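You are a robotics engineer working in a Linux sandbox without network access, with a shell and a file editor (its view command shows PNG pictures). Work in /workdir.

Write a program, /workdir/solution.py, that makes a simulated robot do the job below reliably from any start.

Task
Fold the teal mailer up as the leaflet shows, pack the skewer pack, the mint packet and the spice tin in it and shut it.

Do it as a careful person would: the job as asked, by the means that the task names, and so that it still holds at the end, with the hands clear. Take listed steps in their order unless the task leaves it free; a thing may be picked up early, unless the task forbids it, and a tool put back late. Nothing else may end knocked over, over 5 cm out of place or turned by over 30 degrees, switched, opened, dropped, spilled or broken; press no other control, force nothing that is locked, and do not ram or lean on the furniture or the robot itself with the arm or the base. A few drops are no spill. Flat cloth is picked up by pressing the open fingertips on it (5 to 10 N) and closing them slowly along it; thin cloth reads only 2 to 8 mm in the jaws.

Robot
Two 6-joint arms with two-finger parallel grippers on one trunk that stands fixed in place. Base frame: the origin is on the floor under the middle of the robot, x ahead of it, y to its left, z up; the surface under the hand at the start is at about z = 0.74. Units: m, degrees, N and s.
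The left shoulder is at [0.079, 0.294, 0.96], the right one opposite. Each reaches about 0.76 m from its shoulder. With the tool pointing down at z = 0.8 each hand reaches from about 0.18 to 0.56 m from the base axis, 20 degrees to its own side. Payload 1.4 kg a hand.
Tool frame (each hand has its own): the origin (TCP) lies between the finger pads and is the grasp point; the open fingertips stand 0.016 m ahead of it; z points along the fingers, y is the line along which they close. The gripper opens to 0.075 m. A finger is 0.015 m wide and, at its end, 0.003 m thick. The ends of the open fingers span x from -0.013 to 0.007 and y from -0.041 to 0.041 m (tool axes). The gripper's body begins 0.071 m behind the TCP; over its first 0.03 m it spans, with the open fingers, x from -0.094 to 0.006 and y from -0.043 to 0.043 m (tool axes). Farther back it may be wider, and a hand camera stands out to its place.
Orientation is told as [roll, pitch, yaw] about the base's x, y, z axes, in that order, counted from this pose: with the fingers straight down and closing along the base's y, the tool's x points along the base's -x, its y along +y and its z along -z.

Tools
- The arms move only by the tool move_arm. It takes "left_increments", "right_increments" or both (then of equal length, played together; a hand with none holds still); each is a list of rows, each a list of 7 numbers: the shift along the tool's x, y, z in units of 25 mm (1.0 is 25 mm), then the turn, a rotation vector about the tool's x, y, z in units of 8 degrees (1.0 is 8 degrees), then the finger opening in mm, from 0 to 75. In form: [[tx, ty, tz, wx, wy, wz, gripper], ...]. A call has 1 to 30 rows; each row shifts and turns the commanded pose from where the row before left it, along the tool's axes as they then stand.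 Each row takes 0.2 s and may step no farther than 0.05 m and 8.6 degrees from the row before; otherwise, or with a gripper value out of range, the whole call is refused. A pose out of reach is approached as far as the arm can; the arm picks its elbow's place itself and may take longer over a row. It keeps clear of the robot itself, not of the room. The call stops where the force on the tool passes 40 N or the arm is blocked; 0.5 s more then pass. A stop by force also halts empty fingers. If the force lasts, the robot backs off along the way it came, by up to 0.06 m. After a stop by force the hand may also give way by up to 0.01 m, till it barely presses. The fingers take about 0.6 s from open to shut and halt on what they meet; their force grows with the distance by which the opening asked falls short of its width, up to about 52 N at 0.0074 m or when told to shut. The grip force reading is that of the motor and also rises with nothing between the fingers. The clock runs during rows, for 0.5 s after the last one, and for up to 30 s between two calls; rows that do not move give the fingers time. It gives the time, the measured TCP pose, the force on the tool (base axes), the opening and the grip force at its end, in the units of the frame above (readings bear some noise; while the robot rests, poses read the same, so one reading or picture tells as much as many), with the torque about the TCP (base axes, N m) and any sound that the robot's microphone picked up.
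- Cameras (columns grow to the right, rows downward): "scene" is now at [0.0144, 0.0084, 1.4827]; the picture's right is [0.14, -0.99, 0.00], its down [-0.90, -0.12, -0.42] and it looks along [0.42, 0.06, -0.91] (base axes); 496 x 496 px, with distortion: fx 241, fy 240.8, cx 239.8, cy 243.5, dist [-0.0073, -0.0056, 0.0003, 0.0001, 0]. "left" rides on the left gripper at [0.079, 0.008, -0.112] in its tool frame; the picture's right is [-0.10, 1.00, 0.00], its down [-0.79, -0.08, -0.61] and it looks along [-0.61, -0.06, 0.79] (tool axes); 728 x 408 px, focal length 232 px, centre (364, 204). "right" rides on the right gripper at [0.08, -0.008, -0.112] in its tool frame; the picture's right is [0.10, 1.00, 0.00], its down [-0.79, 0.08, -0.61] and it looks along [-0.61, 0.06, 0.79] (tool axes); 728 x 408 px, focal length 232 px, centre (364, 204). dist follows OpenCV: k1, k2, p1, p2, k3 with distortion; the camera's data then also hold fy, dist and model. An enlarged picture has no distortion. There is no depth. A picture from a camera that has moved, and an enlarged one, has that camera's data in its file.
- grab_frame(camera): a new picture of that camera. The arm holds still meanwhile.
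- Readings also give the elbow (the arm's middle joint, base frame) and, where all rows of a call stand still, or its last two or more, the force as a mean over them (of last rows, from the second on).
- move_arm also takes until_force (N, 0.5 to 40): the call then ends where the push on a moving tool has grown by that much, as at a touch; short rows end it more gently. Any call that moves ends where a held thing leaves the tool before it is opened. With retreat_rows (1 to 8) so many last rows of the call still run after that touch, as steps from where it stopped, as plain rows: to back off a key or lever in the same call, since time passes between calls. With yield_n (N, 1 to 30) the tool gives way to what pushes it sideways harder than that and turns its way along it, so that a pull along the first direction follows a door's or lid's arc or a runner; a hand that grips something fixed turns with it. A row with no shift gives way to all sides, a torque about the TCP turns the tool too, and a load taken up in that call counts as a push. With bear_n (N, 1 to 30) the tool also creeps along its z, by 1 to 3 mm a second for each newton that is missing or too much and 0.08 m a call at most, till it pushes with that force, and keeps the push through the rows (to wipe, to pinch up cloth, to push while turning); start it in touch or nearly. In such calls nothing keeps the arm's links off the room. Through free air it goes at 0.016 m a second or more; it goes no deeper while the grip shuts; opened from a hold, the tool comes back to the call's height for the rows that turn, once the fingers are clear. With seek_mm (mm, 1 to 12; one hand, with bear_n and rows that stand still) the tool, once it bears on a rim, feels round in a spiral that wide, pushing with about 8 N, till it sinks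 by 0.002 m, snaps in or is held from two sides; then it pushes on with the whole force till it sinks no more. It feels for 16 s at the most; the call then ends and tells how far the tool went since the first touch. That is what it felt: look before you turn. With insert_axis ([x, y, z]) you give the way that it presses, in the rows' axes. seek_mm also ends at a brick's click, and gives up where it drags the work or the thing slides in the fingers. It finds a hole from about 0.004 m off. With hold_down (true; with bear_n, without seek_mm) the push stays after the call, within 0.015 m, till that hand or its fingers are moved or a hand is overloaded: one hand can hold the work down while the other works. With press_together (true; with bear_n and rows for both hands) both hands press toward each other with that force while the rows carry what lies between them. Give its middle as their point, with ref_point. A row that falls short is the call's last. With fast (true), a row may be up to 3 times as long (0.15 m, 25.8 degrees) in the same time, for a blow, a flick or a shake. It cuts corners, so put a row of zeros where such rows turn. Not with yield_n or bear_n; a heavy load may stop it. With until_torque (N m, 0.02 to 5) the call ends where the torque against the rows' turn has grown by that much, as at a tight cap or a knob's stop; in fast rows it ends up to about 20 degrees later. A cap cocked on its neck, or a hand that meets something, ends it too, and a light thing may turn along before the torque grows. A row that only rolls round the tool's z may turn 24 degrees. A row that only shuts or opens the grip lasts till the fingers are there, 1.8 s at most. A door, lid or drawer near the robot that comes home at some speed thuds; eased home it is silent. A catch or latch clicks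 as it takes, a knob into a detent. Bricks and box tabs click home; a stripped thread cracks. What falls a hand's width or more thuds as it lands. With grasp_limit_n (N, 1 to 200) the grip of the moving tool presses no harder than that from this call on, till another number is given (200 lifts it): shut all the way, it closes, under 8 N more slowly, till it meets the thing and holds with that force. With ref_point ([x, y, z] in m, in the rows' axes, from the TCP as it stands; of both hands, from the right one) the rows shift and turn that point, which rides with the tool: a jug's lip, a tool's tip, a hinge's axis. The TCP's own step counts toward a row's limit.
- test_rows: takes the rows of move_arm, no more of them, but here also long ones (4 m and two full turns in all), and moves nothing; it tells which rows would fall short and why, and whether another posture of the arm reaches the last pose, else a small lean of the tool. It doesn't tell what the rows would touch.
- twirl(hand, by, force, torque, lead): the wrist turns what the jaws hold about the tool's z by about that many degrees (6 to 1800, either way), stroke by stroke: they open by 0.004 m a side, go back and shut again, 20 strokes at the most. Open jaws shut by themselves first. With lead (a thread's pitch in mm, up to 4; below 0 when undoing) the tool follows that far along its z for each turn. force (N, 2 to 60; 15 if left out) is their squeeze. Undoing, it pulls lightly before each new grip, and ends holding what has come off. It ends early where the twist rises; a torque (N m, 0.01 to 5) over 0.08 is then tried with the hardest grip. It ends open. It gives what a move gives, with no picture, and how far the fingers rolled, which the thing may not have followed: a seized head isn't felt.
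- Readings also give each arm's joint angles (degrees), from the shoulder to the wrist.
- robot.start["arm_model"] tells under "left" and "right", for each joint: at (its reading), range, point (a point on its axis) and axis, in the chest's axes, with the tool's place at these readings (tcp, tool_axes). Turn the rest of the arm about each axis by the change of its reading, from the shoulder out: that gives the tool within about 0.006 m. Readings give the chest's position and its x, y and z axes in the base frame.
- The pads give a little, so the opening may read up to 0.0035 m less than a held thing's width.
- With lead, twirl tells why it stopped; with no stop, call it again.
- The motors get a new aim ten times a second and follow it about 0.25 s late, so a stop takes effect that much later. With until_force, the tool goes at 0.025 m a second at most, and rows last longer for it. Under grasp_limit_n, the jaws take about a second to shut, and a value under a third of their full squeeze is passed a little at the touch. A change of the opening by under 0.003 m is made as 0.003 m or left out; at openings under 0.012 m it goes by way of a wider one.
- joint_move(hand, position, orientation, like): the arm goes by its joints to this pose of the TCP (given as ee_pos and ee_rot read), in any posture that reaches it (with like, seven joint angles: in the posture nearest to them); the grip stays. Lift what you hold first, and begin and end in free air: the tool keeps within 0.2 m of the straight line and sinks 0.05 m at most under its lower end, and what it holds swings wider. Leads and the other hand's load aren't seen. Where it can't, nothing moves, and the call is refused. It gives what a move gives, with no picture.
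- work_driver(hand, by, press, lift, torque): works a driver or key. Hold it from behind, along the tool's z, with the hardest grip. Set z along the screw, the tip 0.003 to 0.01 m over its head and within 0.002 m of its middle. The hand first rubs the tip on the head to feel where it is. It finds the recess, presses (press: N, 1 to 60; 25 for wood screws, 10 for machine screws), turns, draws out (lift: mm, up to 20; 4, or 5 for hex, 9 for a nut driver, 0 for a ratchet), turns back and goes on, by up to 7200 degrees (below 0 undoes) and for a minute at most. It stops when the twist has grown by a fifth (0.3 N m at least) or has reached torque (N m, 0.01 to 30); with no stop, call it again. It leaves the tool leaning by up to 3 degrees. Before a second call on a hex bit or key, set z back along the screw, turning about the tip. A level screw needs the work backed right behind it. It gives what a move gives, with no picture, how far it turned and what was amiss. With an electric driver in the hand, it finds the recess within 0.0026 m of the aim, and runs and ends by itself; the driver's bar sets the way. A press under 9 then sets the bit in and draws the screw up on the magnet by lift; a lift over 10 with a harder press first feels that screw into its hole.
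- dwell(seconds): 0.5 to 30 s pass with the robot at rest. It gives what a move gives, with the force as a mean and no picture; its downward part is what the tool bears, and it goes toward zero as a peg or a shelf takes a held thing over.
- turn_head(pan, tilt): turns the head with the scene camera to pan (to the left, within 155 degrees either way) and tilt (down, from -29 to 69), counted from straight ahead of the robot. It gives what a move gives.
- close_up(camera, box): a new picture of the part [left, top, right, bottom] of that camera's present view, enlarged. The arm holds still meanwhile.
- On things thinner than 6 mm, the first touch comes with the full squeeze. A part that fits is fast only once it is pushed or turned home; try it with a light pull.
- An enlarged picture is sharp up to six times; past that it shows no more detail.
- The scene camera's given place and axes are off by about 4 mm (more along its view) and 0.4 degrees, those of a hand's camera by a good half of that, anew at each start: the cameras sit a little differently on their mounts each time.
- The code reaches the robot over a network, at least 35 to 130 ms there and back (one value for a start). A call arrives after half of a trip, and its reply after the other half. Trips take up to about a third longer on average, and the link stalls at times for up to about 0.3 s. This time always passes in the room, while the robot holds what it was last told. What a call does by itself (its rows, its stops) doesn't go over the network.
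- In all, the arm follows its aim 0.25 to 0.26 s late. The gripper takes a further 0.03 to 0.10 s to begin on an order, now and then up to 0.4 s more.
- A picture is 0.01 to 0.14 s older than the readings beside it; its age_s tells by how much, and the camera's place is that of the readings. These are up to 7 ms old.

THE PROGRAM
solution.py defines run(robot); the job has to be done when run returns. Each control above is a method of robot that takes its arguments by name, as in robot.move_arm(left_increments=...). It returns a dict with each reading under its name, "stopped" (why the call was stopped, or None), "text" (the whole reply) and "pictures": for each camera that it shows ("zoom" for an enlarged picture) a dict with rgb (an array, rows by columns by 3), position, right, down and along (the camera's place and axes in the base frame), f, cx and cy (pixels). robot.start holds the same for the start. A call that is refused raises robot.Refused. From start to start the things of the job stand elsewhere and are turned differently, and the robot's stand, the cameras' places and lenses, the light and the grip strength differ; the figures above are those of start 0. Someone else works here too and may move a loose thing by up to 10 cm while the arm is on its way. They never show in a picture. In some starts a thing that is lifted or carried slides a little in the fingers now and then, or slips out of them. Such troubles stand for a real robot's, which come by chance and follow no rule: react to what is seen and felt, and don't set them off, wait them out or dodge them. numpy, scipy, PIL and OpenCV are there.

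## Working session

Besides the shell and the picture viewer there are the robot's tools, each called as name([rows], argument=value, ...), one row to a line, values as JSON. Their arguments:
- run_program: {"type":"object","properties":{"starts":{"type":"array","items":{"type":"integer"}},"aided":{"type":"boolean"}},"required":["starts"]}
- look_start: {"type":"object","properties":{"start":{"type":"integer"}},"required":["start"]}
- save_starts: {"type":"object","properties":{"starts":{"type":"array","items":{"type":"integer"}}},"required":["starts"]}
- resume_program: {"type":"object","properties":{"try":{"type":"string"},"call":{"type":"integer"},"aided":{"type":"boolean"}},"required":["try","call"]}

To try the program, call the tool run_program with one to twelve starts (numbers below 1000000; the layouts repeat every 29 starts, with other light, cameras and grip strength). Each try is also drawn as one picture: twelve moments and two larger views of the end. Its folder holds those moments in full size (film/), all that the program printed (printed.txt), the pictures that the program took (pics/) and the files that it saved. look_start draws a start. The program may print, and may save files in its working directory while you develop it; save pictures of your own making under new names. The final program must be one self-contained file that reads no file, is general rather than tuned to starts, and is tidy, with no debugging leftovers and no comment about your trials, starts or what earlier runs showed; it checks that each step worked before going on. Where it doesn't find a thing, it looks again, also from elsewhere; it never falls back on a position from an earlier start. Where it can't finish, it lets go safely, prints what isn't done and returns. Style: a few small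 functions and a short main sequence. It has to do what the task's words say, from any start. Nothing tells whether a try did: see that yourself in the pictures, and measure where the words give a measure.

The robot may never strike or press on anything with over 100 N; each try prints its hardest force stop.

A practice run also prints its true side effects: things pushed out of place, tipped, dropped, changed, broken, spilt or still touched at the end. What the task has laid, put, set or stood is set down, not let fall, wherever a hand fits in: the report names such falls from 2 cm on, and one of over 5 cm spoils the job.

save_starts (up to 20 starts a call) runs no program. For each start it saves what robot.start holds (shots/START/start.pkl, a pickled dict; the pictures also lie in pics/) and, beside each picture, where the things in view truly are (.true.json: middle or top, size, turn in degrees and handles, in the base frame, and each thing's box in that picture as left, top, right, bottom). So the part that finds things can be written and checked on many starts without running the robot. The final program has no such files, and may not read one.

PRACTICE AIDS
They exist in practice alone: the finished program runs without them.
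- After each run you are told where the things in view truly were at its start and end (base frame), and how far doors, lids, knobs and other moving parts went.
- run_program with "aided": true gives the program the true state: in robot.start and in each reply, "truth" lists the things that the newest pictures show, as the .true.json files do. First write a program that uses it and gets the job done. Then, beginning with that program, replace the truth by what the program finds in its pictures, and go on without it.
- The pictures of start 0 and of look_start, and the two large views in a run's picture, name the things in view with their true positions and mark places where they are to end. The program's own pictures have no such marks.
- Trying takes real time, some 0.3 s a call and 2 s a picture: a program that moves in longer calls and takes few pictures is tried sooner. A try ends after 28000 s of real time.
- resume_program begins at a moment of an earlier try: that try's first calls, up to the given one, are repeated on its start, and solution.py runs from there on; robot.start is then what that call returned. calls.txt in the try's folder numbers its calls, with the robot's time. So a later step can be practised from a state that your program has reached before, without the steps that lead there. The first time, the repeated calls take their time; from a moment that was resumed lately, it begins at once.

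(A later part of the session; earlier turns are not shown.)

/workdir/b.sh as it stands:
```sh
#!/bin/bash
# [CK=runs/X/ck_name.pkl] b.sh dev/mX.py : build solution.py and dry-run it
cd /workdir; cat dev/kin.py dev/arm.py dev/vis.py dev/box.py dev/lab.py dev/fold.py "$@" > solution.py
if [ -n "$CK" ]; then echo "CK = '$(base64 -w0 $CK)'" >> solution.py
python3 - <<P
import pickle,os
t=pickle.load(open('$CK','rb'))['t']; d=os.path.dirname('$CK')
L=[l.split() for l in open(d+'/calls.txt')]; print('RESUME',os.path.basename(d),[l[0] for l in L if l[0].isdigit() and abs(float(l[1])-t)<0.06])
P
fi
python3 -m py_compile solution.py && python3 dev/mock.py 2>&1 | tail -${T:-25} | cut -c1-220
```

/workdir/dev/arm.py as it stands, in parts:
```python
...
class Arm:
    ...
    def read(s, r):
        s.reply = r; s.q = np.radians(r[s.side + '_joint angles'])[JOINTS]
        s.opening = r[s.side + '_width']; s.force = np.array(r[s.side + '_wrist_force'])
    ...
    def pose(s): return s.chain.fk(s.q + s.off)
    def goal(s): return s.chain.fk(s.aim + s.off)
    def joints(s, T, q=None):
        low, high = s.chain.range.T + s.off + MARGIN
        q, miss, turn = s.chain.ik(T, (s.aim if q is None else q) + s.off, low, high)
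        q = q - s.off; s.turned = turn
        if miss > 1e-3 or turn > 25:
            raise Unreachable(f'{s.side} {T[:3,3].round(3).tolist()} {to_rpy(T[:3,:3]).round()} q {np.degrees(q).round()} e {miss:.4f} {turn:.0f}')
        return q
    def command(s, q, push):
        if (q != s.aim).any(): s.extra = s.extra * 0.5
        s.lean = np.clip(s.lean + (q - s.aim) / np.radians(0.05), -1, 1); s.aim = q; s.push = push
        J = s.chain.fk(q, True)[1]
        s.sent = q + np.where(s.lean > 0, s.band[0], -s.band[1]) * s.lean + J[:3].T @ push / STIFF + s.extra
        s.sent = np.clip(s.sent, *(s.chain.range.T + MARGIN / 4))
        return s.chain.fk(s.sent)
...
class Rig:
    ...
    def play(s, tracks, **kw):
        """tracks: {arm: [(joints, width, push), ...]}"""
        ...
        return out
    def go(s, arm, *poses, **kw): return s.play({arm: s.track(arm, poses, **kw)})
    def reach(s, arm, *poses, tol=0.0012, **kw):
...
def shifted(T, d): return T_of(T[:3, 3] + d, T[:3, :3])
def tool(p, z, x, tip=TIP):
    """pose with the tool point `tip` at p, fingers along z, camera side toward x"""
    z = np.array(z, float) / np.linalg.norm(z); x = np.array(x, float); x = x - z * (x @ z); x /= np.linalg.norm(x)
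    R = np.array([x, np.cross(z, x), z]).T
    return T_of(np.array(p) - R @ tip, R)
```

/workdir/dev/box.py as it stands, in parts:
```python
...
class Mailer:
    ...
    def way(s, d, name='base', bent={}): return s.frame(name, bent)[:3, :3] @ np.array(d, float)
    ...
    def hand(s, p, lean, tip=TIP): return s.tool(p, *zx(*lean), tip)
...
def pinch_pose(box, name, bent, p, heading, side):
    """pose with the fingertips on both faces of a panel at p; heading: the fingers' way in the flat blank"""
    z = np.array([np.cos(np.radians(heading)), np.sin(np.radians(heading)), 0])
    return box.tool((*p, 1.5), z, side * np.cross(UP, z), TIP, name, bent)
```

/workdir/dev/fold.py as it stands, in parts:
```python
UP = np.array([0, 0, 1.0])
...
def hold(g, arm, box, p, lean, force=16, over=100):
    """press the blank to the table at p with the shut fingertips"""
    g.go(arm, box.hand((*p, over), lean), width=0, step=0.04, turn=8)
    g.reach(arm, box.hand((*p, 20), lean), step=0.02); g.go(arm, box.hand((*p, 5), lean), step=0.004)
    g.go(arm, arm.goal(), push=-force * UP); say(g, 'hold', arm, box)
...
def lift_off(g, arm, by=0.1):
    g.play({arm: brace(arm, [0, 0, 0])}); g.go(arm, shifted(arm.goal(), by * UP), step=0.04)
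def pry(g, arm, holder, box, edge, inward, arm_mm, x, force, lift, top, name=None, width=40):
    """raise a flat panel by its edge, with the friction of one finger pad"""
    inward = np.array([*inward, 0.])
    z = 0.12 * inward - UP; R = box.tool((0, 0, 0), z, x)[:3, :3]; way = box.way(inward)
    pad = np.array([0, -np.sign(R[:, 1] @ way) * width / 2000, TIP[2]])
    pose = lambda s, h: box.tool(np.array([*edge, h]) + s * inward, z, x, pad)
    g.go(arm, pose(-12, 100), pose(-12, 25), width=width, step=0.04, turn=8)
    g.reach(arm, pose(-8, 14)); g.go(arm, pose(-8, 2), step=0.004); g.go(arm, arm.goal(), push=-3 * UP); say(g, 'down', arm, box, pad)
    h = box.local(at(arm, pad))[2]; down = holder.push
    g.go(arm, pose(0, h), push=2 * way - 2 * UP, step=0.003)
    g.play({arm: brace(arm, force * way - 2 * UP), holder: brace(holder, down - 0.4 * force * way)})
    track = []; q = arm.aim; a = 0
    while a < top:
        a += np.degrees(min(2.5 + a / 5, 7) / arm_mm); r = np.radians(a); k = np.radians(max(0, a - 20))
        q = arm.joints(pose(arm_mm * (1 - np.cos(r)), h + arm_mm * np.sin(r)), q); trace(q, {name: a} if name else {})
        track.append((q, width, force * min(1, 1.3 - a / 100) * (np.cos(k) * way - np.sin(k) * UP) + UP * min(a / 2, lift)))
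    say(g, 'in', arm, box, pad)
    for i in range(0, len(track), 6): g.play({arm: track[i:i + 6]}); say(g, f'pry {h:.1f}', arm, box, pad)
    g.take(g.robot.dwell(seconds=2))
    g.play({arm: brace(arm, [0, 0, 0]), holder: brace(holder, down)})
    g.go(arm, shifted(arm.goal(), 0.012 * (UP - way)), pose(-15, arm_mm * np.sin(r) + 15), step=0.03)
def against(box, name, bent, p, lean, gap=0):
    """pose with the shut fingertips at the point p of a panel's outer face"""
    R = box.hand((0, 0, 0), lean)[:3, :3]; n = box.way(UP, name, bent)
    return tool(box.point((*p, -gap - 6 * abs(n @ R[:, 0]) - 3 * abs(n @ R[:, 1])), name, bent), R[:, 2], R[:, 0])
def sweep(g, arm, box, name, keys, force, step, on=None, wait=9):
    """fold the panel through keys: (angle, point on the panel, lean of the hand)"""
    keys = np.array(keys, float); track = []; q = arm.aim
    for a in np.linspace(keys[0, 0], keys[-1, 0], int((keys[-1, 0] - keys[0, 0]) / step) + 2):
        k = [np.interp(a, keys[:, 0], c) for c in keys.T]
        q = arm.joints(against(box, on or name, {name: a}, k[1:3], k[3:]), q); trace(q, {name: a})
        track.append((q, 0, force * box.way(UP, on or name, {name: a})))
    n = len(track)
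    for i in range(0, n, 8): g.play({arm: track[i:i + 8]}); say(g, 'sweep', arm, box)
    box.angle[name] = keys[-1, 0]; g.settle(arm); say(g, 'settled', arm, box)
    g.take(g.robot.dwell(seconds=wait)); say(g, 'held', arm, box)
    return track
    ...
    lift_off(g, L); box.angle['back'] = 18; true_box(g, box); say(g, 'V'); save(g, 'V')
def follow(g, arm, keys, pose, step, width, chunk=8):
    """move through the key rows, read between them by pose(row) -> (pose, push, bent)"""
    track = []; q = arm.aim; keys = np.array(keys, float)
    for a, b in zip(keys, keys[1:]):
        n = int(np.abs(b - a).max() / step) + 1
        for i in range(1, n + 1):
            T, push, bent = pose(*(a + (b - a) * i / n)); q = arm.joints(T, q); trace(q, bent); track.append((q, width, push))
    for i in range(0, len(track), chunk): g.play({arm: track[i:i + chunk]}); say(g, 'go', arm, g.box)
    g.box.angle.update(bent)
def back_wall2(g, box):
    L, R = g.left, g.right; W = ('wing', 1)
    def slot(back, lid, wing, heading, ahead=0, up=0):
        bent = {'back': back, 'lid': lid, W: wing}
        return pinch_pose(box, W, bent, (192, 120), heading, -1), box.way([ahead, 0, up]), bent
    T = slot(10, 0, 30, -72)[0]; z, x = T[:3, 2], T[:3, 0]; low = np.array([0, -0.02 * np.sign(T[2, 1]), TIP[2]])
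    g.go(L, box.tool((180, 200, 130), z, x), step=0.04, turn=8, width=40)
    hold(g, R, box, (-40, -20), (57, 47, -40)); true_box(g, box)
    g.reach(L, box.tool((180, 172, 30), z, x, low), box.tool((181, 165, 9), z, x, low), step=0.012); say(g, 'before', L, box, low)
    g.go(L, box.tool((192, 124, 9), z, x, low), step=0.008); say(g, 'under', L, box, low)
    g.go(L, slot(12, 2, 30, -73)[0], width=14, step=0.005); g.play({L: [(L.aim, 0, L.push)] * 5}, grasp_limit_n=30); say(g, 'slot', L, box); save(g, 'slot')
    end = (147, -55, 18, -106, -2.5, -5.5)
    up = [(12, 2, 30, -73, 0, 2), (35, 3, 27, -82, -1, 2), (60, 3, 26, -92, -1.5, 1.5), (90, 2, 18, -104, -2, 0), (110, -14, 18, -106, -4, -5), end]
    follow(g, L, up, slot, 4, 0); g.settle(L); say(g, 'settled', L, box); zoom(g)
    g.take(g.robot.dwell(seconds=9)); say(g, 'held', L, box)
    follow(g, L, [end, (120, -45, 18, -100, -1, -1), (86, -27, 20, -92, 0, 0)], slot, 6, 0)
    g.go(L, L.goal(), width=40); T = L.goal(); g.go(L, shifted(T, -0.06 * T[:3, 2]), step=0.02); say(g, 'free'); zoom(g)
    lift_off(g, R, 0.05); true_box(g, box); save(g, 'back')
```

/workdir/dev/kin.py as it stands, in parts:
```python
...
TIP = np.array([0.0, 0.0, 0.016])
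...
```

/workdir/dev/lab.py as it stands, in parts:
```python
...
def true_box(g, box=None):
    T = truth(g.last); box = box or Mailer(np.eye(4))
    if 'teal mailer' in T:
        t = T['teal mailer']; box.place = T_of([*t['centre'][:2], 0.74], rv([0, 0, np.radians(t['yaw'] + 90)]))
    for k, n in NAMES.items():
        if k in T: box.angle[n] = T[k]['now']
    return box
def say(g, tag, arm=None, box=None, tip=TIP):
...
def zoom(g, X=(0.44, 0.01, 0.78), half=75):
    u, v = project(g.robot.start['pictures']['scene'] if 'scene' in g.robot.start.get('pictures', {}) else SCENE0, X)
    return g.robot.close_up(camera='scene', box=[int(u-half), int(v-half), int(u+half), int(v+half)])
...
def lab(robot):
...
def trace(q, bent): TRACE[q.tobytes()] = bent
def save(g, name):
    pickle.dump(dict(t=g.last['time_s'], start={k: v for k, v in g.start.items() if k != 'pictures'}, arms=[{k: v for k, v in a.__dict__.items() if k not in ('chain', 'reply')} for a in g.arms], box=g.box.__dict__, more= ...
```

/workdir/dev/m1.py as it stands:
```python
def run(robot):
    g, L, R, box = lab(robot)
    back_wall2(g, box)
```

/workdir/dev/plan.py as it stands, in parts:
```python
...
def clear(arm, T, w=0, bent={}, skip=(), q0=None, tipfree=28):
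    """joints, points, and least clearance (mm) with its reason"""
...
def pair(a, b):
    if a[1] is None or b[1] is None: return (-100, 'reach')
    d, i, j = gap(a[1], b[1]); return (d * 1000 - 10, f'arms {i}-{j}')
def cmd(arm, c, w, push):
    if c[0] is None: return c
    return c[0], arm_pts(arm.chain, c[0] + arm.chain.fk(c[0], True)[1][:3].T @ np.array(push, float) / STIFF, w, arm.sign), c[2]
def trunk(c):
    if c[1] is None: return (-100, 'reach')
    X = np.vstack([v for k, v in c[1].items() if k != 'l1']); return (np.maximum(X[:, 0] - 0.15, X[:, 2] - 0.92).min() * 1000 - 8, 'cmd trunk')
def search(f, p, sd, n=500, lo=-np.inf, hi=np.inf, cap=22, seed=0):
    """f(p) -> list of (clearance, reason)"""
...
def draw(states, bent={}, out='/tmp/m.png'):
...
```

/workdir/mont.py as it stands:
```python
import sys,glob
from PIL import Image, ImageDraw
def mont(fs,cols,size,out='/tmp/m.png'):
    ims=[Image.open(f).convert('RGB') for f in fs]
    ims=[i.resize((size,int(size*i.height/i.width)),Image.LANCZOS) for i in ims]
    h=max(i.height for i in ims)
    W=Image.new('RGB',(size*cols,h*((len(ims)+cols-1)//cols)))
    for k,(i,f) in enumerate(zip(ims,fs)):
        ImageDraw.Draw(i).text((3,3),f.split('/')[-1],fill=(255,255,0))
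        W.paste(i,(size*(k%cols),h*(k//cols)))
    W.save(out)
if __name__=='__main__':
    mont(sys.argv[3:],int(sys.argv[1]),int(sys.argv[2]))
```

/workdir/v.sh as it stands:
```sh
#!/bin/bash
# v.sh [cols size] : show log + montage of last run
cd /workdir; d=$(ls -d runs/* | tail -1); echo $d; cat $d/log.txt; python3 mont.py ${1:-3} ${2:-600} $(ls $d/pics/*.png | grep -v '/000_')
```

```bash
cd /workdir; ./v.sh 2 600
```

```text
runs/035_start0
[47] hold: [0.427, 0.013, 0.741] -90.0 t0 front=1 back=11 | tip [-41.9 -18.7   6. ] err [-1.9  1.3  1. ] F [-5.7 -2.6 19.9] w 0.0 
[52] before: [0.427, 0.013, 0.741] -90.0 t0 front=1 back=11 | tip [181.8 165.3  10.5] err [0.8 0.3 1.5] F [-1.1  2.   4.9] w 39.8 
[54] under: [0.427, 0.013, 0.741] -90.0 t0 front=1 back=11 | tip [196.5 130.9  11.2] err [4.5 6.9 2.2] F [-11.6   3.1   5.9] w 39.8 
[58] slot: [0.428, 0.014, 0.741] -89.0 t0 back=8 lid=6 lW=29 | tip [187.4 118.3  47. ] err [2.2 2.1 2.5] F [ 6.9 -1.1 -2.6] w 2.4 
[60] go: [0.428, 0.014, 0.741] -89.0 t0 back=38 lid=4 lW=28 | tip [146.7 117.1  96.5] err [-0.3  0.2 -3.9] F [11.   1.  -5.8] w 2.4 
[62] go: [0.428, 0.014, 0.742] -90.0 t0 back=66 lid=5 lW=25 | tip [ 90.5 117.9 120.5] err [ 0.4  0.1 -8.5] F [ 9.2  1.1 -7.7] w 2.4 
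[64] go: [0.428, 0.014, 0.741] -90.0 t0 back=94 lW=20 | tip [ 34.7 122.  118.5] err [ -1.7   3.4 -11.7] F [ 8.8  2.7 -3.5] w 2.4 
[67] go: [0.428, 0.014, 0.741] -90.0 t0 back=106 lid=-8 lW=21 | tip [ 14.7 122.3 113.2] err [ 8.3  3.7 -4. ] F [7.3 2.4 1.9] w 2.4 
[68] go: [0.428, 0.014, 0.741] -90.0 t0 back=104 lid=-2 lW=20 | tip [ 12.7 122.5 111.7] err [20.8  3.9 11.9] F [-0.2  3.5 11.9] w 2.4 
[72] settled: [0.428, 0.014, 0.741] -90.0 t0 back=139 lid=-45 lBE=-6 lW=18 rBE=-6 | tip [-16.2 122.5  93. ] err [-8.1  3.9 -6.8] F [-0.9  6.1 13. ] w 2.6 
[81] held: [0.428, 0.014, 0.741] -90.0 t0 back=145 lid=-53 lBE=-22 lW=19 rBE=-22 | tip [-20.  122.2  88. ] err [-11.9   3.6 -11.8] F [ 1.1  6.3 10.3] w 2.6 
[83] go: [0.428, 0.014, 0.741] -90.0 t0 back=94 lid=-24 lBE=-8 lW=19 rBE=-8 | tip [ 61.3 121.7 123.4] err [ 0.4  3.2 -5.6] F [-4.7  0.8  3.3] w 2.4 
[85] go: [0.428, 0.014, 0.741] -90.0 t0 back=80 lid=-19 lBE=-8 lW=20 rBE=-8 | tip [ 88.3 121.4 122.9] err [-0.9  3.2 -5.3] F [-8.5  0.   3.7] w 2.4 
[87] free: [0.428, 0.014, 0.741] -90.0 t0 back=78 lBE=-8 lW=13 rBE=-8 |  
```

```bash
cd /workdir
python3 - <<'E'
s=open('dev/arm.py').read()
s=s.replace("        if (q != s.aim).any(): s.extra = s.extra * 0.5\n","")
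s=s.replace('''    def go(s, arm, *poses, **kw): return''','''    def go(s, arm, *poses, **kw): arm.extra = 0 * arm.extra; return''')
open('dev/arm.py','w').write(s)
s=open('dev/fold.py').read()
i=s.index("def follow"); j=s.index("def back_wall2")
s=s[:i]+'''def follow(g, arm, keys, pose, step, width, chunk=4, gain=0.6, wait=0):
    """move through the key rows, read between them by pose(row) -> (pose, push, bent), leaning harder where the hand lags"""
    track = []; q = arm.aim; keys = np.array(keys, float)
    for a, b in zip(keys, keys[1:]):
        n = int(np.abs(b - a).max() / step) + 1
        for i in range(1, n + 1):
            T, push, bent = pose(*(a + (b - a) * i / n)); q = arm.joints(T, q); trace(q, bent); track.append((q, width, push))
    track += [track[-1]] * int(wait * chunk / (0.6 + 0.2 * chunk))
    for i in range(0, len(track), chunk):
        g.play({arm: track[i:i + chunk]}); say(g, 'go', arm, g.box)
        arm.extra = np.clip(arm.extra + gain * (arm.aim - arm.q), -0.1, 0.1)
    g.box.angle.update(bent)
def front_wall(g, box):
    L, R = g.left, g.right
    g.go(L, box.hand((-20, 220, 170), (-72, 45, 15)), step=0.04, turn=8)
    g.go(R, box.tool((-140, -100, 120), [0, .1, -1], [0, -1, 0]), step=0.04, turn=8)
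    hold(g, L, box, (20, 50), (-72, 45, 15), 18); true_box(g, box)
    pry(g, R, L, box, (-131.5, -55), (1, 0), 70, [0, -1, 0], 8.5, 2.5, 66, 'front'); say(g, 'off'); box.angle['front'] = 30; true_box(g, box); save(g, 'pried')
def front_wall2(g, box):
    L, R = g.left, g.right
    def at_wall(a, r, az, tilt, roll, force=4):
        return against(box, 'front', {'front': a}, (-61.5 - r, -55), (az, tilt, roll)), force * box.way(UP, 'front', {'front': a}), {'front': a}
    lean = (20, 28, -110)
    g.go(R, box.hand((-150, -55, 50), lean), width=0)
    g.reach(R, box.hand((-138, -55, 12), lean), step=0.015); say(g, 'under', R, box)
    keys = [(8, 70, *lean), (25, 60, *lean), (60, 56, *lean), (100, 56, *lean), (158, 56, 60, 22, -150)]
    follow(g, R, keys, at_wall, 5, 0, wait=9); zoom(g)
    follow(g, R, [(*keys[-1], 0), (120, 56, 30, 25, -120, 0), (70, 56, *lean, 0)], at_wall, 10, 0, chunk=30, gain=0)
    g.go(R, shifted(R.goal(), [-0.01, 0, 0.08]), step=0.03); say(g, 'free'); zoom(g); true_box(g, box); save(g, 'front')
'''+s[j:]
open('dev/fold.py','w').write(s)
open('dev/m1.py','w').write('''def run(robot):
    g, L, R, box = lab(robot); box.angle.update(back=78, lid=-24)
    front_wall(g, box); front_wall2(g, box)
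''')
E
CK=runs/035_start0/ck_back.pkl ./b.sh dev/m1.py
```

```text
RESUME 035_start0 ['58']
pry:301<front_wall:349 ARMS CMD 15 body-finger [2]
pry:301<front_wall:349 arms 2 body-finger [52]
pry:303<front_wall:349 arms 3 body-finger [69]
pry:304<front_wall:349 arms 9 body-finger 
front_wall2:355<run:381 TRUNK CMD 0 right 
front_wall2:356<run:381 TRUNK CMD 1 right 
follow:338<front_wall2:358 leaned 19 right[  46.   29.  121.    8.   98. -115.]
Traceback (most recent call last):
  File "/workdir/dev/mock.py", line 83, in <module>
    try: run(r)
         ~~~^^^
  File "/workdir/solution.py", line 381, in run
    front_wall(g, box); front_wall2(g, box)
                        ~~~~~~~~~~~^^^^^^^^
  File "/workdir/solution.py", line 358, in front_wall2
    follow(g, R, keys, at_wall, 5, 0, wait=9); zoom(g)
    ~~~~~~^^^^^^^^^^^^^^^^^^^^^^^^^^^^^^^^^^^
  File "/workdir/solution.py", line 338, in follow
    T, push, bent = pose(*(a + (b - a) * i / n)); q = arm.joints(T, q); trace(q, bent); track.append((q, width, push))
                                                      ~~~~~~~~~~^^^^^^
  File "/workdir/dev/mock.py", line 41, in joints
    q = _joints(a, T, q); f = sys._getframe(1)
  File "/workdir/solution.py", line 79, in joints
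    raise Unreachable(f'{s.side} {T[:3,3].round(3).tolist()} {to_rpy(T[:3,:3]).round()} q {np.degrees(q).round()} e {miss:.4f} {turn:.0f}')
<run_path>.Unreachable: right [0.401, -0.046, 0.797] [ -17.   17. -179.] q [  46.   31.  119.    9.  100. -115.] e 0.0001 26
```

```bash
cd /workdir; cat > /tmp/p1.py <<'E'
exec(open('/workdir/dev/plan.py').read())
box.place[0,3]=0.43; box.angle.update(back=86,lid=-22)
def pryT(a,v):
    r=np.radians(a); pad=np.array([0,0.02,0.016]); z=[0.12,0,-1]; x=[0,-1,0]; pad[1]*=-np.sign(box.tool((0,0,0),z,x)[0,1])
    return box.tool((-61.5-70*np.cos(r),v,70*np.sin(r)+1),z,x,pad)
def f(p):
    h=clear(L,box.hand((p[0],p[1],5),p[2:5]),0); ch=cmd(L,h,0,[-3,0,-16]); out=[h[2],(30-(p[1]-p[5])*0.25,'offset')]
    for a,F in ((0,[8.5,0,-2]),(60,[4,0,-1])):
        c=clear(R,pryT(a,p[5]),40,{'front':a},skip=['front',('front ear',-1)]); cc=cmd(R,c,40,F)
        out+=[pair(h,c),(pair(ch,cc)[0]-15,'cmd')]
    for a,l,F in ((20,p[7:10],[1,0,4]),(100,p[7:10],[4,0,-1]),(158,p[10:13],[1.5,0,-4])):
        c=clear(R,against(box,'front',{'front':a},(-117,p[6]),l),0,{'front':a}); cc=cmd(R,c,0,F)
        out+=[(c[2][0]+8,f'{a} '+c[2][1]),pair(h,c),(pair(ch,cc)[0]-15,f'cmd{a}'),trunk(cc)]
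    return out
search(f,[30,25,-80,42,0,-45,-70,35,25,-100,45,25,-100],[8,15,8,6,15,10,10,15,6,15,20,8,20],500,lo=[15,-50,-180,0,-180,-90,-88,-90,0,-180,-90,0,-180],hi=[48,90,0,56,180,-20,0,130,56,180,130,56,180],cap=15)
E
time python3 /tmp/p1.py
```

```text
[32.0, 31.0, -76.0, 43.0, -21.0, -53.0, -70.0, 39.0, 26.0, -105.0, 35.0, 28.0, -88.0] [(-4, 'lid body'), (-2, 'cmd'), (4, 'cmd'), (9, 'offset'), (24, '20 front finger')]
real	0m34.485s
user	0m34.629s
sys	0m0.040s
```

```bash
cd /workdir
python3 - <<'E'
s=open('dev/fold.py').read()
i=s.index("def sweep"); j=s.index("def follow")
s=s[:i]+s[j:]
i=s.index("def front_wall("); j=s.index("def back_wall2")
s=s[:i]+'''def pad_of(box, lean, way, width=40):
    """the tip of the finger that lies on the side away from `way`"""
    R = box.hand((0, 0, 0), lean)[:3, :3]
    return np.array([0, -np.sign(R[:, 1] @ box.way(way)) * width / 2000, TIP[2]])
def front_pry(g, box):
    L, R = g.left, g.right
    g.go(R, box.tool((-140, -100, 120), [0, .1, -1], [0, -1, 0]), step=0.04, turn=8)
    hold(g, L, box, (45, 5), (-85, 42, -10), 17); true_box(g, box)
    pry(g, R, L, box, (-131.5, -50), (1, 0), 70, [0, -1, 0], 8.5, 2.5, 70, 'front'); say(g, 'off'); box.angle['front'] = 30; true_box(g, box); save(g, 'pried')
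def tent(g, box):
    L, R = g.left, g.right
    lift_off(g, L, 0.02); hold(g, L, box, (113, 25), (-78, 43, 0), over=25); true_box(g, box)
    lean = (0, 8, -90); pad = pad_of(box, lean, (1, 0, 0)); f = np.radians(box.angle['front'] + 12)
    r = np.hypot(123 + 70 * np.cos(f), 70 * np.sin(f)); a0 = np.degrees(np.arcsin(70 * np.sin(f) / r))
    def edge(a, inward, up):
        return box.hand((61.5 - r * np.cos(np.radians(a0 + a)) + 2, -50, r * np.sin(np.radians(a0 + a)) - 16), lean, pad), box.way([inward, 0, up]), {}
    g.go(R, box.hand((-140, -50, 60), lean, pad)); g.reach(R, box.hand((-136, -50, 18), lean, pad), step=0.012); say(g, 'behind', R, box, pad)
    follow(g, R, [(-4, 1, 0), (0, 4, 1), (25, 3, 1.5), (45, 2, 1)], edge, 1.7, 40, gain=0.3, wait=3); zoom(g)
    follow(g, R, [(45, 0, 0), (20, 0, 0)], edge, 5, 40, gain=0, chunk=30)
    g.go(R, shifted(R.goal(), [-0.035, -0.04, 0.03]), step=0.03)
    lift_off(g, L); box.angle['back'] = 15; true_box(g, box); say(g, 'V'); save(g, 'V')
def front_wall2(g, box):
    L, R = g.left, g.right
    def at_wall(a, r, az, tilt, roll, force=4):
        return against(box, 'front', {'front': a}, (-61.5 - r, -65), (az, tilt, roll)), force * box.way(UP, 'front', {'front': a}), {'front': a}
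    lean = (39, 26, -105)
    g.go(L, box.hand((-20, 220, 170), (-72, 45, 0)), step=0.04, turn=8)
    g.go(R, box.hand((-150, -65, 110), lean), width=0, step=0.04, turn=8)
    hold(g, L, box, (15, 55), (-72, 45, 0), 16); true_box(g, box)
    g.reach(R, box.hand((-145, -65, 50), lean), box.hand((-140, -65, 16), lean), step=0.015); say(g, 'under', R, box)
    keys = [(12, 72, *lean), (30, 60, *lean), (60, 56, *lean), (100, 56, *lean), (158, 56, 35, 28, -88)]
    follow(g, R, keys, at_wall, 5, 0, wait=9); zoom(g)
    follow(g, R, [(*keys[-1], 0), (120, 56, *lean, 0), (70, 56, *lean, 0)], at_wall, 10, 0, chunk=30, gain=0)
    g.go(R, shifted(R.goal(), [-0.01, 0, 0.08]), step=0.03); say(g, 'free'); zoom(g); true_box(g, box); save(g, 'front')
'''+s[j:]
s=s.replace("""    for i in range(0, len(track), 6): g.play({arm: track[i:i + 6]}); say(g, f'pry {h:.1f}', arm, box, pad)
""","""    g.play({arm: track}); say(g, f'pry {h:.1f}', arm, box, pad)
""")
i=s.index("def back_wall2")
s=s[:i]+'''def back_wall2(g, box):
    L, R = g.left, g.right; W = ('wing', 1)
    def slot(back, lid, wing, heading, ahead=0, up=0):
        bent = {'back': back, 'lid': lid, W: wing}
        return pinch_pose(box, W, bent, (192, 120), heading, -1), box.way([ahead, 0, up]), bent
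    g.go(L, box.hand((180, 200, 130), (-62, 60, -80)), step=0.04, turn=8, width=40)
    hold(g, R, box, (-40, -20), (57, 47, -40), over=150); true_box(g, box); a = box.angle['back']
    T = slot(a, 0, 30, -72)[0]; z, x = T[:3, 2], T[:3, 0]; low = np.array([0, -0.02 * np.sign(T[2, 1]), TIP[2]]); h = max(9, 130 * np.sin(np.radians(a)) - 16); u = 61.5 + 130 * np.cos(np.radians(a))
    g.reach(L, box.tool((u - 10, 172, h + 20), z, x, low), box.tool((u - 9, 165, h), z, x, low), step=0.012); say(g, 'before', L, box, low)
    g.go(L, box.tool((u + 2, 122, h), z, x, low), step=0.008); say(g, 'under', L, box, low)
    g.go(L, slot(a + 2, 2, 30, -73)[0], width=14, step=0.005); g.play({L: [(L.aim, 0, L.push)] * 5}, grasp_limit_n=30); say(g, 'slot', L, box); save(g, 'slot')
    end = (157, -62, 18, -106, -3, -5)
    up = [(a + 2, 2, 30, -73, 0, 2), (35, 3, 27, -82, -1, 2), (60, 3, 26, -92, -1.5, 2), (90, 2, 18, -104, -2, 0), (110, -14, 18, -106, -7, -4), (135, -40, 18, -106, -5, -5), end]
    follow(g, L, up, slot, 4, 0, wait=9); zoom(g)
    follow(g, L, [end, (120, -45, 18, -100, -1, -1), (86, -27, 20, -92, 0, 0)], slot, 6, 0, chunk=30, gain=0)
    g.go(L, L.goal(), width=40); T = L.goal(); g.go(L, shifted(T, -0.06 * T[:3, 2]), step=0.02); say(g, 'free'); zoom(g)
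    lift_off(g, R, 0.1); true_box(g, box); save(g, 'back')
'''
s=s.replace("    track = []; q = arm.aim; keys = np.array(keys, float)\n","    track = []; q = arm.aim; keys = np.array(keys, float)\n    if not gain: arm.extra = 0 * arm.extra\n")
open('dev/fold.py','w').write(s)
open('dev/m1.py','w').write('''def run(robot):
    g, L, R, box = lab(robot)
    front_pry(g, box); tent(g, box); back_wall2(g, box); front_wall2(g, box)
''')
E
./b.sh dev/m1.py
```

```text
pry:301<front_pry:330 ARMS CMD 6 l2-l3 [69]
pry:301<front_pry:330 arms 7 l2-l3 [75]
pry:303<front_pry:330 arms 7 l2-l3 [75]
pry:303<front_pry:330 ARMS CMD 10 l2-l3 [75]
pry:304<front_pry:330 arms 14 l2-l3 
pry:304<front_pry:330 ARMS CMD 14 l2-l3 
hold:279<back_wall2:362 hit front 2 right body 
hold:280<back_wall2:362 hit front 2 right body 
back_wall2:364<run:375 hit front 2 right body 
back_wall2:365<run:375 hit front 2 right body 
back_wall2:366<run:375 hit front 2 right body 
back_wall2:369<run:375 hit front 2 right body [21, 2, 29]
back_wall2:370<run:375 hit front 2 right body [152, -60, 18]
back_wall2:371<run:375 hit front 2 right body [86, -27, 20]
lift_off:283<back_wall2:372 hit front 2 right body 
front_wall2:349<run:375 TRUNK CMD -4 right 
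hold:278<front_wall2:350 TRUNK CMD -4 right 
hold:279<front_wall2:350 TRUNK CMD -4 right 
hold:280<front_wall2:350 TRUNK CMD -4 right 
front_wall2:351<run:375 TRUNK CMD -2 right 
front_wall2:353<run:375 hit lFE 1 left body [105]
front_wall2:353<run:375 hit front 0 left finger [124]
front_wall2:354<run:375 hit front 1 left finger [130]
front_wall2:354<run:375 hit lFE 2 left body [112]
mock ok 137 s
```

```bash
cd /workdir; cat > /tmp/p1.py <<'E'
exec(open('/workdir/dev/plan.py').read())
box.place[:2,3]=0.424,0.016
def pryT(a,v):
    r=np.radians(a); pad=np.array([0,0.02,0.016]); z=[0.12,0,-1]; x=[0,-1,0]; pad[1]*=-np.sign(box.tool((0,0,0),z,x)[0,1])
    return box.tool((-61.5-70*np.cos(r),v,70*np.sin(r)+1),z,x,pad)
h=clear(L,box.hand((45,5,5),(-85,42,-10)),0); c=clear(R,pryT(70,-50),40,{'front':70},skip=['front'])
print(np.degrees(h[0]),np.degrees(c[0]),pair(h,c))
draw([h,c],{'front':70})
E
python3 /tmp/p1.py
```

```text
[ 24.8  52.   88.1  18.3  54.5 -42.3] [ 48.2  39.9  87.2  50.8  95.1 -42. ] (np.float64(1.321680441536385), 'arms l2-l3')
```

View /tmp/m.png

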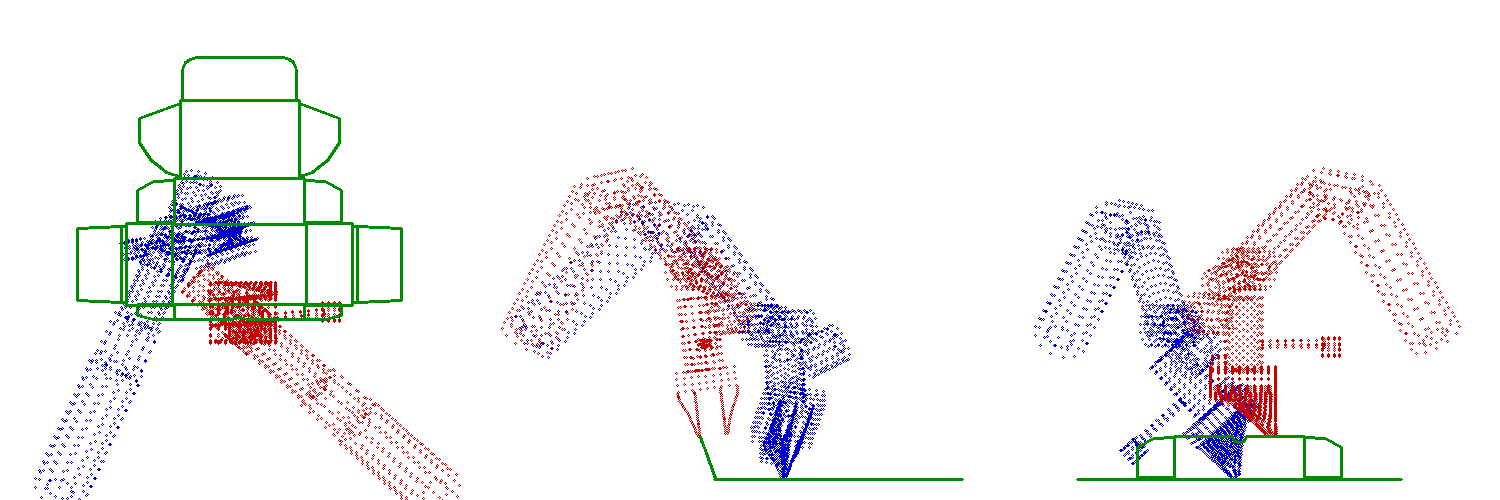

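```bash
cd /workdir; cat >> dev/plan.py <<'E'
def duo(l, r, fl=(0, 0, 0), fr=(0, 0, 0), wl=0, wr=0, tag=''):
    """clearances of a pair of states and of their commanded poses"""
    cl, cr = cmd(L, l, wl, fl), cmd(R, r, wr, fr)
    return [(d, f'{tag} {n}') for d, n in (l[2], r[2], pair(l, r), (pair(cl, cr)[0] - 12, 'cmd ' + pair(cl, cr)[1]), trunk(cl), trunk(cr))]
def plus(c, by): return c[0], c[1], (c[2][0] + by, c[2][1])
E
cat > /tmp/p1.py <<'E'
exec(open('/workdir/dev/plan.py').read())
box.place[:2,3]=0.43,0.0
def pryT(a,v):
    r=np.radians(a); pad=np.array([0,0.02,0.016]); z=[0.12,0,-1]; x=[0,-1,0]; pad[1]*=-np.sign(box.tool((0,0,0),z,x)[0,1])
    return box.tool((-61.5-70*np.cos(r),v,70*np.sin(r)+1),z,x,pad)
def f(p):
    h=clear(L,box.hand((p[0],p[1],5),p[2:5]),0); out=[(34-(p[1]-p[5])*0.25,'offset')]
    for a,F in ((0,[8.5,0,-2]),(64,[4,0,-1])): out+=duo(h,clear(R,pryT(a,p[5]),40,{'front':a},skip=['front']),[-3,0,-17],F,0,40,str(a))
    return out
search(f,[45,20,-85,46,10,-45],[4,15,8,6,15,15],200,lo=[15,-50,-180,0,-180,-90],hi=[48,90,0,56,180,-22],cap=20)
def f(p):
    out=[]
    for b,l in ((115,-14),(158,-60)):
        bent={'back':b,'lid':l,'front':36,('wing',1):18}
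        out+=duo(clear(L,pinch_pose(box,('wing',1),bent,(192,120),-106,-1),0,bent,skip=[('wing',1)]),clear(R,box.hand((p[0],p[1],5),p[2:5]),0,bent),[-6,0,-5],[3,0,-16],tag=str(b))
    return out
search(f,[-35,-20,65,40,-20],[8,15,10,8,20],250,lo=[-50,-60,0,0,-180],hi=[0,50,130,56,180],cap=20)
box.angle.update(back=86,lid=-25)
def f(p):
    out=[]
    for a,l,F in ((20,p[6:9],[1,0,4]),(100,p[6:9],[4,0,-1]),(125,p[6:9],[4,0,-2]),(158,p[9:12],[1.5,0,-4])):
        out+=duo(clear(L,box.hand((p[0],p[1],5),p[2:5]),0,{'front':a}),plus(clear(R,against(box,'front',{'front':a},(-117-15*(a<30),p[5]),l),0,{'front':a}),10),[-1,0,-14],F,tag=str(a))
    return out
search(f,[32,45,-80,40,0,-65,40,22,-105,40,28,-90],[8,15,8,6,15,10,15,6,15,20,8,20],400,lo=[15,-50,-180,0,-180,-85,-90,0,-180,-90,0,-180],hi=[48,90,0,56,180,0,130,56,180,130,56,180],cap=15)
E
time python3 /tmp/p1.py
```

```text
[48.0, 27.0, -86.0, 53.0, 43.0, -57.0] [(13, 'offset'), (13, '0 cmd arms body-finger'), (13, '0 table cam'), (13, '64 table cam'), (19, '64 arms body-finger')]
[-37.0, -18.0, 62.0, 43.0, -53.0] [(0, '115 front body'), (0, '158 front body'), (11, '158 table cam'), (30, '115 leaned'), (77, '115 cmd trunk')]
[35.0, 47.0, -62.0, 36.0, 2.0, -64.0, 42.0, 23.0, -100.0, 40.0, 30.0, -78.0] [(-1, '125 front body'), (0, '100 lid body'), (0, '158 lid body'), (0, '20 lid body'), (13, '158 cmd arms body-body')]
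real	0m51.397s
user	0m51.511s
sys	0m0.045s
```

```bash
cd /workdir; python3 - <<'E'
s=open('dev/fold.py').read()
s=s.replace("(45, 5), (-85, 42, -10), 17)","(47, 22), (-86, 50, 40), 17)").replace("(-131.5, -50), (1, 0), 70, [0, -1, 0], 8.5, 2.5, 70,","(-131.5, -52), (1, 0), 70, [0, -1, 0], 8.5, 2.5, 62,")
s=s.replace("(-40, -20), (57, 47, -40), over","(-37, -18), (62, 42, -48), over")
s=s.replace("lean = (39, 26, -105)","lean = (42, 23, -100)").replace("(15, 55), (-72, 45, 0), 16)","(36, 47), (-62, 34, 2), 16, over=140)").replace("(-20, 220, 170), (-72, 45, 0)","(-20, 220, 170), (-62, 40, 0)").replace("(158, 56, 35, 28, -88)","(158, 56, 40, 30, -78)").replace("box.hand((-150, -65, 110), lean)","box.hand((-130, -75, 130), lean)")
open('dev/fold.py','w').write(s)
E
./b.sh dev/m1.py | grep -v 'hit front 2 right body'
```

```text
pry:294<front_pry:330 ARMS CMD 24 body-finger 
pry:301<front_pry:330 arms 17 body-finger [64]
pry:303<front_pry:330 arms 17 body-finger [64]
hold:279<front_wall2:350 hit lid 3 left body 
hold:280<front_wall2:350 hit lid 3 left body 
front_wall2:351<run:375 hit lid 3 left body 
front_wall2:351<run:375 TRUNK CMD 8 right 
front_wall2:353<run:375 hit lid 3 left body [16]
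front_wall2:353<run:375 hit front 3 left body [119]
front_wall2:354<run:375 hit lid 3 left body [148]
front_wall2:355<run:375 hit lid 3 left body 
mock ok 139 s
```

run_program(starts=[0], aided=true)

```text
start 0: the program ran to its end; ended at 159 s after 119 calls; force stops 1, the hardest at 40 N; side effects: kit box is still touched; picture: runs/036_start0/film.png
truly, at the start (base frame, m): teal mailer middle [0.424, 0.016, 0.741], turned -90.0 degrees; skewer pack middle [0.3, -0.295, 0.748], turned -112.0 degrees; teal mailer inside top [0.428, 0.016, 0.743], turned -90.0 degrees; mint packet middle [0.284, 0.262, 0.748], turned -157.0 degrees; spice tin middle [0.228, 0.411, 0.748], turned -64.0 degrees; teal mailer left front ear middle [0.329, 0.144, 0.741], turned to -0.0 degrees (shut 90.0, open 0.0); teal mailer front wall middle [0.327, 0.017, 0.741], turned to 0.0 degrees (shut 90.0, open 0.0); teal mailer right front ear middle [0.327, -0.111, 0.741], turned to -0.0 degrees (shut 90.0, open 0.0); teal mailer left wall top middle [0.425, 0.194, 0.741], turned to 0.0 degrees (shut 90.0, open 0.0); teal mailer left inner wall middle [0.425, 0.232, 0.741], turned to 0.0 degrees (shut 90.0, open 0.0); teal mailer left outer wall middle [0.425, 0.155, 0.741], turned to 0.0 degrees (shut 90.0, open 0.0); teal mailer right outer wall middle [0.423, -0.123, 0.741], turned to 0.0 degrees (shut 90.0, open 0.0); teal mailer right wall top middle [0.423, -0.162, 0.741], turned to 0.0 degrees (shut 90.0, open 0.0); teal mailer left back ear middle [0.52, 0.143, 0.741], turned to 0.0 degrees (shut 90.0, open 0.0); teal mailer right inner wall middle [0.422, -0.2, 0.741], turned to 0.0 degrees (shut 90.0, open 0.0); teal mailer right back ear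 middle [0.519, -0.112, 0.741], turned to 0.0 degrees (shut 90.0, open 0.0)
truly, at the end (base frame, m): teal mailer middle [0.45, 0.013, 0.741], turned -88.0 degrees; skewer pack middle [0.3, -0.295, 0.748], turned -112.0 degrees; teal mailer inside top [0.454, 0.014, 0.743], turned -88.0 degrees; mint packet middle [0.284, 0.262, 0.748], turned -157.0 degrees; spice tin middle [0.228, 0.411, 0.748], turned -64.0 degrees; teal mailer back wall middle [0.547, 0.016, 0.741], turned to 0.0 degrees (shut 90.0, open 0.0); teal mailer left outer wall middle [0.446, 0.152, 0.741], turned to 0.0 degrees (shut 90.0, open 0.0); teal mailer left back ear middle [0.542, 0.144, 0.742], turned to 0.2 degrees (shut 90.0, open 0.0); teal mailer left wall top middle [0.445, 0.191, 0.742], turned to 0.1 degrees (shut 90.0, open 0.0); teal mailer front wall middle [0.354, 0.011, 0.742], turned to 0.8 degrees (shut 90.0, open 0.0); teal mailer left front ear middle [0.351, 0.138, 0.742], turned to 0.5 degrees (shut 90.0, open 0.0); teal mailer right front ear middle [0.358, -0.117, 0.742], turned to 0.5 degrees (shut 90.0, open 0.0); teal mailer left inner wall middle [0.444, 0.229, 0.742], turned to 0.1 degrees (shut 90.0, open 0.0); teal mailer lid middle [0.643, 0.019, 0.742], turned to -0.0 degrees (shut 90.0, open 0.0); teal mailer left lid wing middle [0.64, 0.137, 0.742], turned to 0.0 degrees (shut 90.0, open 0.0); teal mailer right back ear middle [0.55, -0.111, 0.742], turned to 0.1 degrees (shut 90.0, open 0.0)
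truly, parts that move: teal mailer left front ear turns from 90 (shut) to 0 (open) degrees: -0 at the start, -0 to 0.6 on the way, 0.5 at the end; teal mailer front wall turns from 90 (shut) to 0 (open) degrees: 0 at the start, 0 to 1.1 on the way, 0.8 at the end; teal mailer right front ear turns from 90 (shut) to 0 (open) degrees: -0 at the start, -0 to 0.6 on the way, 0.5 at the end; teal mailer left wall top turns from 90 (shut) to 0 (open) degrees: 0 at the start, -0.1 to 0.2 on the way, 0.1 at the end; teal mailer left inner wall turns from 90 (shut) to 0 (open) degrees: 0 at the start, 0 to 0.1 on the way, 0.1 at the end; teal mailer left outer wall turns from 90 (shut) to 0 (open) degrees: 0 at the start, -0.3 to 0.3 on the way, 0 at the end; teal mailer right outer wall turns from 90 (shut) to 0 (open) degrees: 0 at the start, -0.3 to 0.1 on the way, 0 at the end; teal mailer right wall top turns from 90 (shut) to 0 (open) degrees: 0 at the start, -0.1 to 0 on the way, -0 at the end
```

```bash
cd /workdir; sed -i 's|cat $d/log.txt|sed -E "s/ F \\[[^]]*\\]//; s/ +/ /g; s/\\[ /[/g; s/, 0.74[12]\\]/]/; s/ t0//" $d/log.txt|' v.sh; ./v.sh 3 500
```

```text
runs/036_start0
[15] hold: [0.424, 0.016] -90.0 | tip [46.9 22.6 7.1] err [-0.1 0.6 2.1] w 0.0 
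[22] down: [0.424, 0.016] -90.0 | tip [-137.1 -50.3 2.5] err [2.4 1.7 0.5] w 39.8 
[25] in: [0.424, 0.016] -90.0 | tip [-130.6 -51.2 3. ] err [0.9 0.9 0.5] w 40.7 
[28] pry 2.5: [0.43, 0.011] -87.0 | tip [-77.5 -49.8 61.3] err [15. 2.2 -4. ] w 40.0 
[33] off: [0.43, 0.011] -87.0 | 
[42] hold: [0.431, 0.011] -87.0 | tip [115.5 26.3 8.7] err [2.6 1.3 3.7] w 0.0 
[46] behind: [0.431, 0.011] -87.0 | tip [-137. -49.9 18.1] err [-1. 0.1 0.1] w 40.0 
STOP stopped in row 3 (right hand): the force on the tool passed its limit []
[47] go: [0.431, 0.011] -87.0 | tip [-115.6 -52.1 5.3] err [0. 0. 0.] w 40.0 
[49] go: [0.445, 0.013, 0.748] -87.0 t5 front=1 back=4 lid=1 | tip [-98.3 -51.3 26.2] err [5.7 -1.3 -2.8] w 40.0 
[50] go: [0.445, 0.013] -87.0 front=1 | tip [-82.5 -43.7 53.2] err [15.4 6.3 2.8] w 40.0 
[52] go: [0.445, 0.013] -87.0 front=1 | tip [-79.8 -46.6 73.2] err [9.5 3.4 2.2] w 40.0 
[53] go: [0.445, 0.013] -87.0 front=1 | tip [-72.6 -49.5 92. ] err [5.7 0.5 1.5] w 40.0 
[54] go: [0.445, 0.013] -87.0 front=1 | tip [-61.6 -51.1 111. ] err [3.6 -1.1 2.5] w 40.0 
[56] go: [0.445, 0.013] -87.0 front=1 | tip [-49. -50.9 129.1] err [1. -0.9 4.1] w 40.0 
[57] go: [0.445, 0.013] -87.0 front=1 | tip [-44.2 -51.7 133.9] err [-2.4 -1.7 1.4] w 40.0 
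[58] go: [0.445, 0.013] -87.0 front=1 | tip [-43.9 -51.6 133.2] err [-2.1 -1.6 0.7] w 40.0 
[60] go: [0.445, 0.013] -87.0 front=1 | tip [-42.4 -50.3 134. ] err [-0.6 -0.3 1.5] w 40.0 
[61] go: [0.445, 0.013] -87.0 front=1 | tip [-91.1 -55.1 65.8] err [0.5 -5.1 -0.1] w 40.0 
[65] V: [0.445, 0.013] -87.0 front=1 | 
[76] hold: [0.447, 0.015] -87.0 front=1 | tip [-38.2 -19.2 4.6] err [-1.1 -1.2 -0.4] w 0.0 
[82] before: [0.447, 0.015] -87.0 front=1 | tip [183.7 164.3 10.4] err [1.2 -0.7 1.4] w 40.0 
[84] under: [0.449, 0.014] -88.0 front=1 | tip [195.5 134.8 10.5] err [2. 12.8 1.5] w 40.0 
[87] slot: [0.449, 0.014] -88.0 front=1 | tip [188.6 116.9 18.9] err [-2.2 0.7 -3.5] w 0.0 
[88] go: [0.449, 0.014] -88.0 front=1 | tip [180.6 114.2 63.6] err [-0.7 -2.3 9.3] w 0.0 
[90] go: [0.449, 0.014] -88.0 front=1 | tip [162.2 115. 87.1] err [-1.8 -1.8 4.3] w 0.0 
[91] go: [0.449, 0.014] -88.0 front=1 | tip [139.1 112.7 108.6] err [-1.6 -4.3 3.1] w 0.0 
[93] go: [0.449, 0.014] -88.0 front=1 | tip [111. 115.3 124.1] err [-1.9 -1.9 2.4] w 0.0 
[94] go: [0.449, 0.014] -88.0 front=1 | tip [78. 117.1 124.6] err [-4.3 -0.8 -5.9] w 0.0 
[95] go: [0.449, 0.014] -88.0 front=1 | tip [50. 119.3 127.9] err [-0.6 0.7 -3.8] w 0.0 
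[97] go: [0.449, 0.014] -88.0 front=1 | tip [7.6 117.4 106.2] err [-24. -1.2 -23. ] w 0.0 
[98] go: [0.449, 0.014] -88.0 front=1 | tip [-6.7 117.2 102.2] err [-21.5 -1.4 -20.9] w 0.0 
[100] go: [0.449, 0.014] -88.0 front=1 | tip [-14.9 120.9 89.8] err [-15.9 2.3 -23.6] w 0.0 
[101] go: [0.449, 0.014] -88.0 front=1 | tip [-14.5 122.2 89.3] err [-3.9 3.6 -10.9] w 0.0 
[102] go: [0.449, 0.014] -88.0 front=1 | tip [-16.7 122.9 82.1] err [0.2 4.2 -6.3] w 0.0 
[104] go: [0.449, 0.014] -88.0 front=1 | tip [-17. 122.2 81.3] err [-0.1 3.6 -7.1] w 0.0 
[105] go: [0.449, 0.014] -88.0 front=1 | tip [-18.3 122. 80.6] err [-1.3 3.4 -7.8] w 0.0 
[107] go: [0.449, 0.014] -88.0 front=1 | tip [-20.7 119.9 81.8] err [-3.8 1.3 -6.5] w 0.0 
[108] go: [0.449, 0.014] -88.0 front=1 | tip [-21. 119.7 82. ] err [-4. 1.1 -6.4] w 0.0 
[109] go: [0.449, 0.014] -88.0 front=1 | tip [-22.1 118.5 81.8] err [-5.1 -0.1 -6.6] w 0.0 
[111] go: [0.449, 0.014] -88.0 front=1 | tip [-22. 118.5 81.8] err [-5.1 -0.1 -6.6] w 0.0 
[114] go: [0.449, 0.014] -88.0 front=1 | tip [86.1 117.9 122.3] err [-3.1 -0.4 -5.9] w 0.0 
[116] free: [0.449, 0.014] -88.0 front=1 | 
[132] hold: [0.45, 0.014] -88.0 front=1 | tip [34.7 50.3 7.1] err [-1.3 3.3 2.1] w 0.0 
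[135] under: [0.45, 0.014] -88.0 front=1 | tip [-139.9 -65.3 15.4] err [0.1 -0.3 -0.6] w 0.0 
[136] go: [0.45, 0.014] -88.0 front=1 | tip [-93.7 -49.6 46.8] err [22.7 15.4 20.5] w 0.0 
[138] go: [0.45, 0.014] -88.0 front=1 | tip [-93. -61.7 47.2] err [13.1 3.3 8.3] w 0.0 
[139] go: [0.45, 0.014] -88.0 front=1 | tip [-88.2 -65.7 50.2] err [4.6 -0.7 1.6] w 0.0 
[140] go: [0.45, 0.014] -88.0 front=1 | tip [-76.4 -66.6 55.4] err [0.6 -1.6 -0.5] w 0.0 
[142] go: [0.45, 0.014] -88.0 front=1 | tip [-63.7 -67.3 53.2] err [-4.6 -2.3 -4.7] w 0.0 
[143] go: [0.45, 0.014] -88.0 front=1 | tip [-43.6 -65.5 47.8] err [-4.2 -0.5 -5.5] w 0.0 
[144] go: [0.45, 0.014] -88.0 front=1 | tip [-33.4 -67.9 32.6] err [-11. -2.9 -9.2] w 0.0 
[146] go: [0.45, 0.014] -88.0 front=1 | tip [-26.8 -70.7 11.9] err [-15.8 -5.7 -14. ] w 0.0 
[147] go: [0.45, 0.014] -88.0 front=1 | tip [-19.9 -65.6 16.3] err [-9. -0.6 -9.5] w 0.0 
[149] go: [0.45, 0.014] -88.0 front=1 | tip [-16. -65.1 18.2] err [-5. -0.1 -7.6] w 0.0 
[150] go: [0.45, 0.014] -88.0 front=1 | tip [-10.3 -62.5 23.1] err [0.6 2.5 -2.8] w 0.0 
[151] go: [0.45, 0.014] -88.0 front=1 | tip [-9.8 -62.5 23.3] err [1.1 2.5 -2.5] w 0.0 
[153] go: [0.45, 0.013] -88.0 front=1 | tip [-9.3 -64.1 23.4] err [1.6 0.9 -2.5] w 0.0 
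[154] go: [0.45, 0.013] -88.0 front=1 | tip [-9.3 -64.1 23.9] err [1.6 0.9 -2. ] w 0.0 
[155] go: [0.45, 0.013] -88.0 front=1 | tip [-8.6 -64.1 24.8] err [2.3 0.9 -1.1] w 0.0 
[158] go: [0.45, 0.013] -88.0 front=1 | tip [-85.2 -65.9 50.8] err [3. -0.9 -0.6] w 0.0 
[159] free: [0.45, 0.013] -88.0 front=1 | 
```

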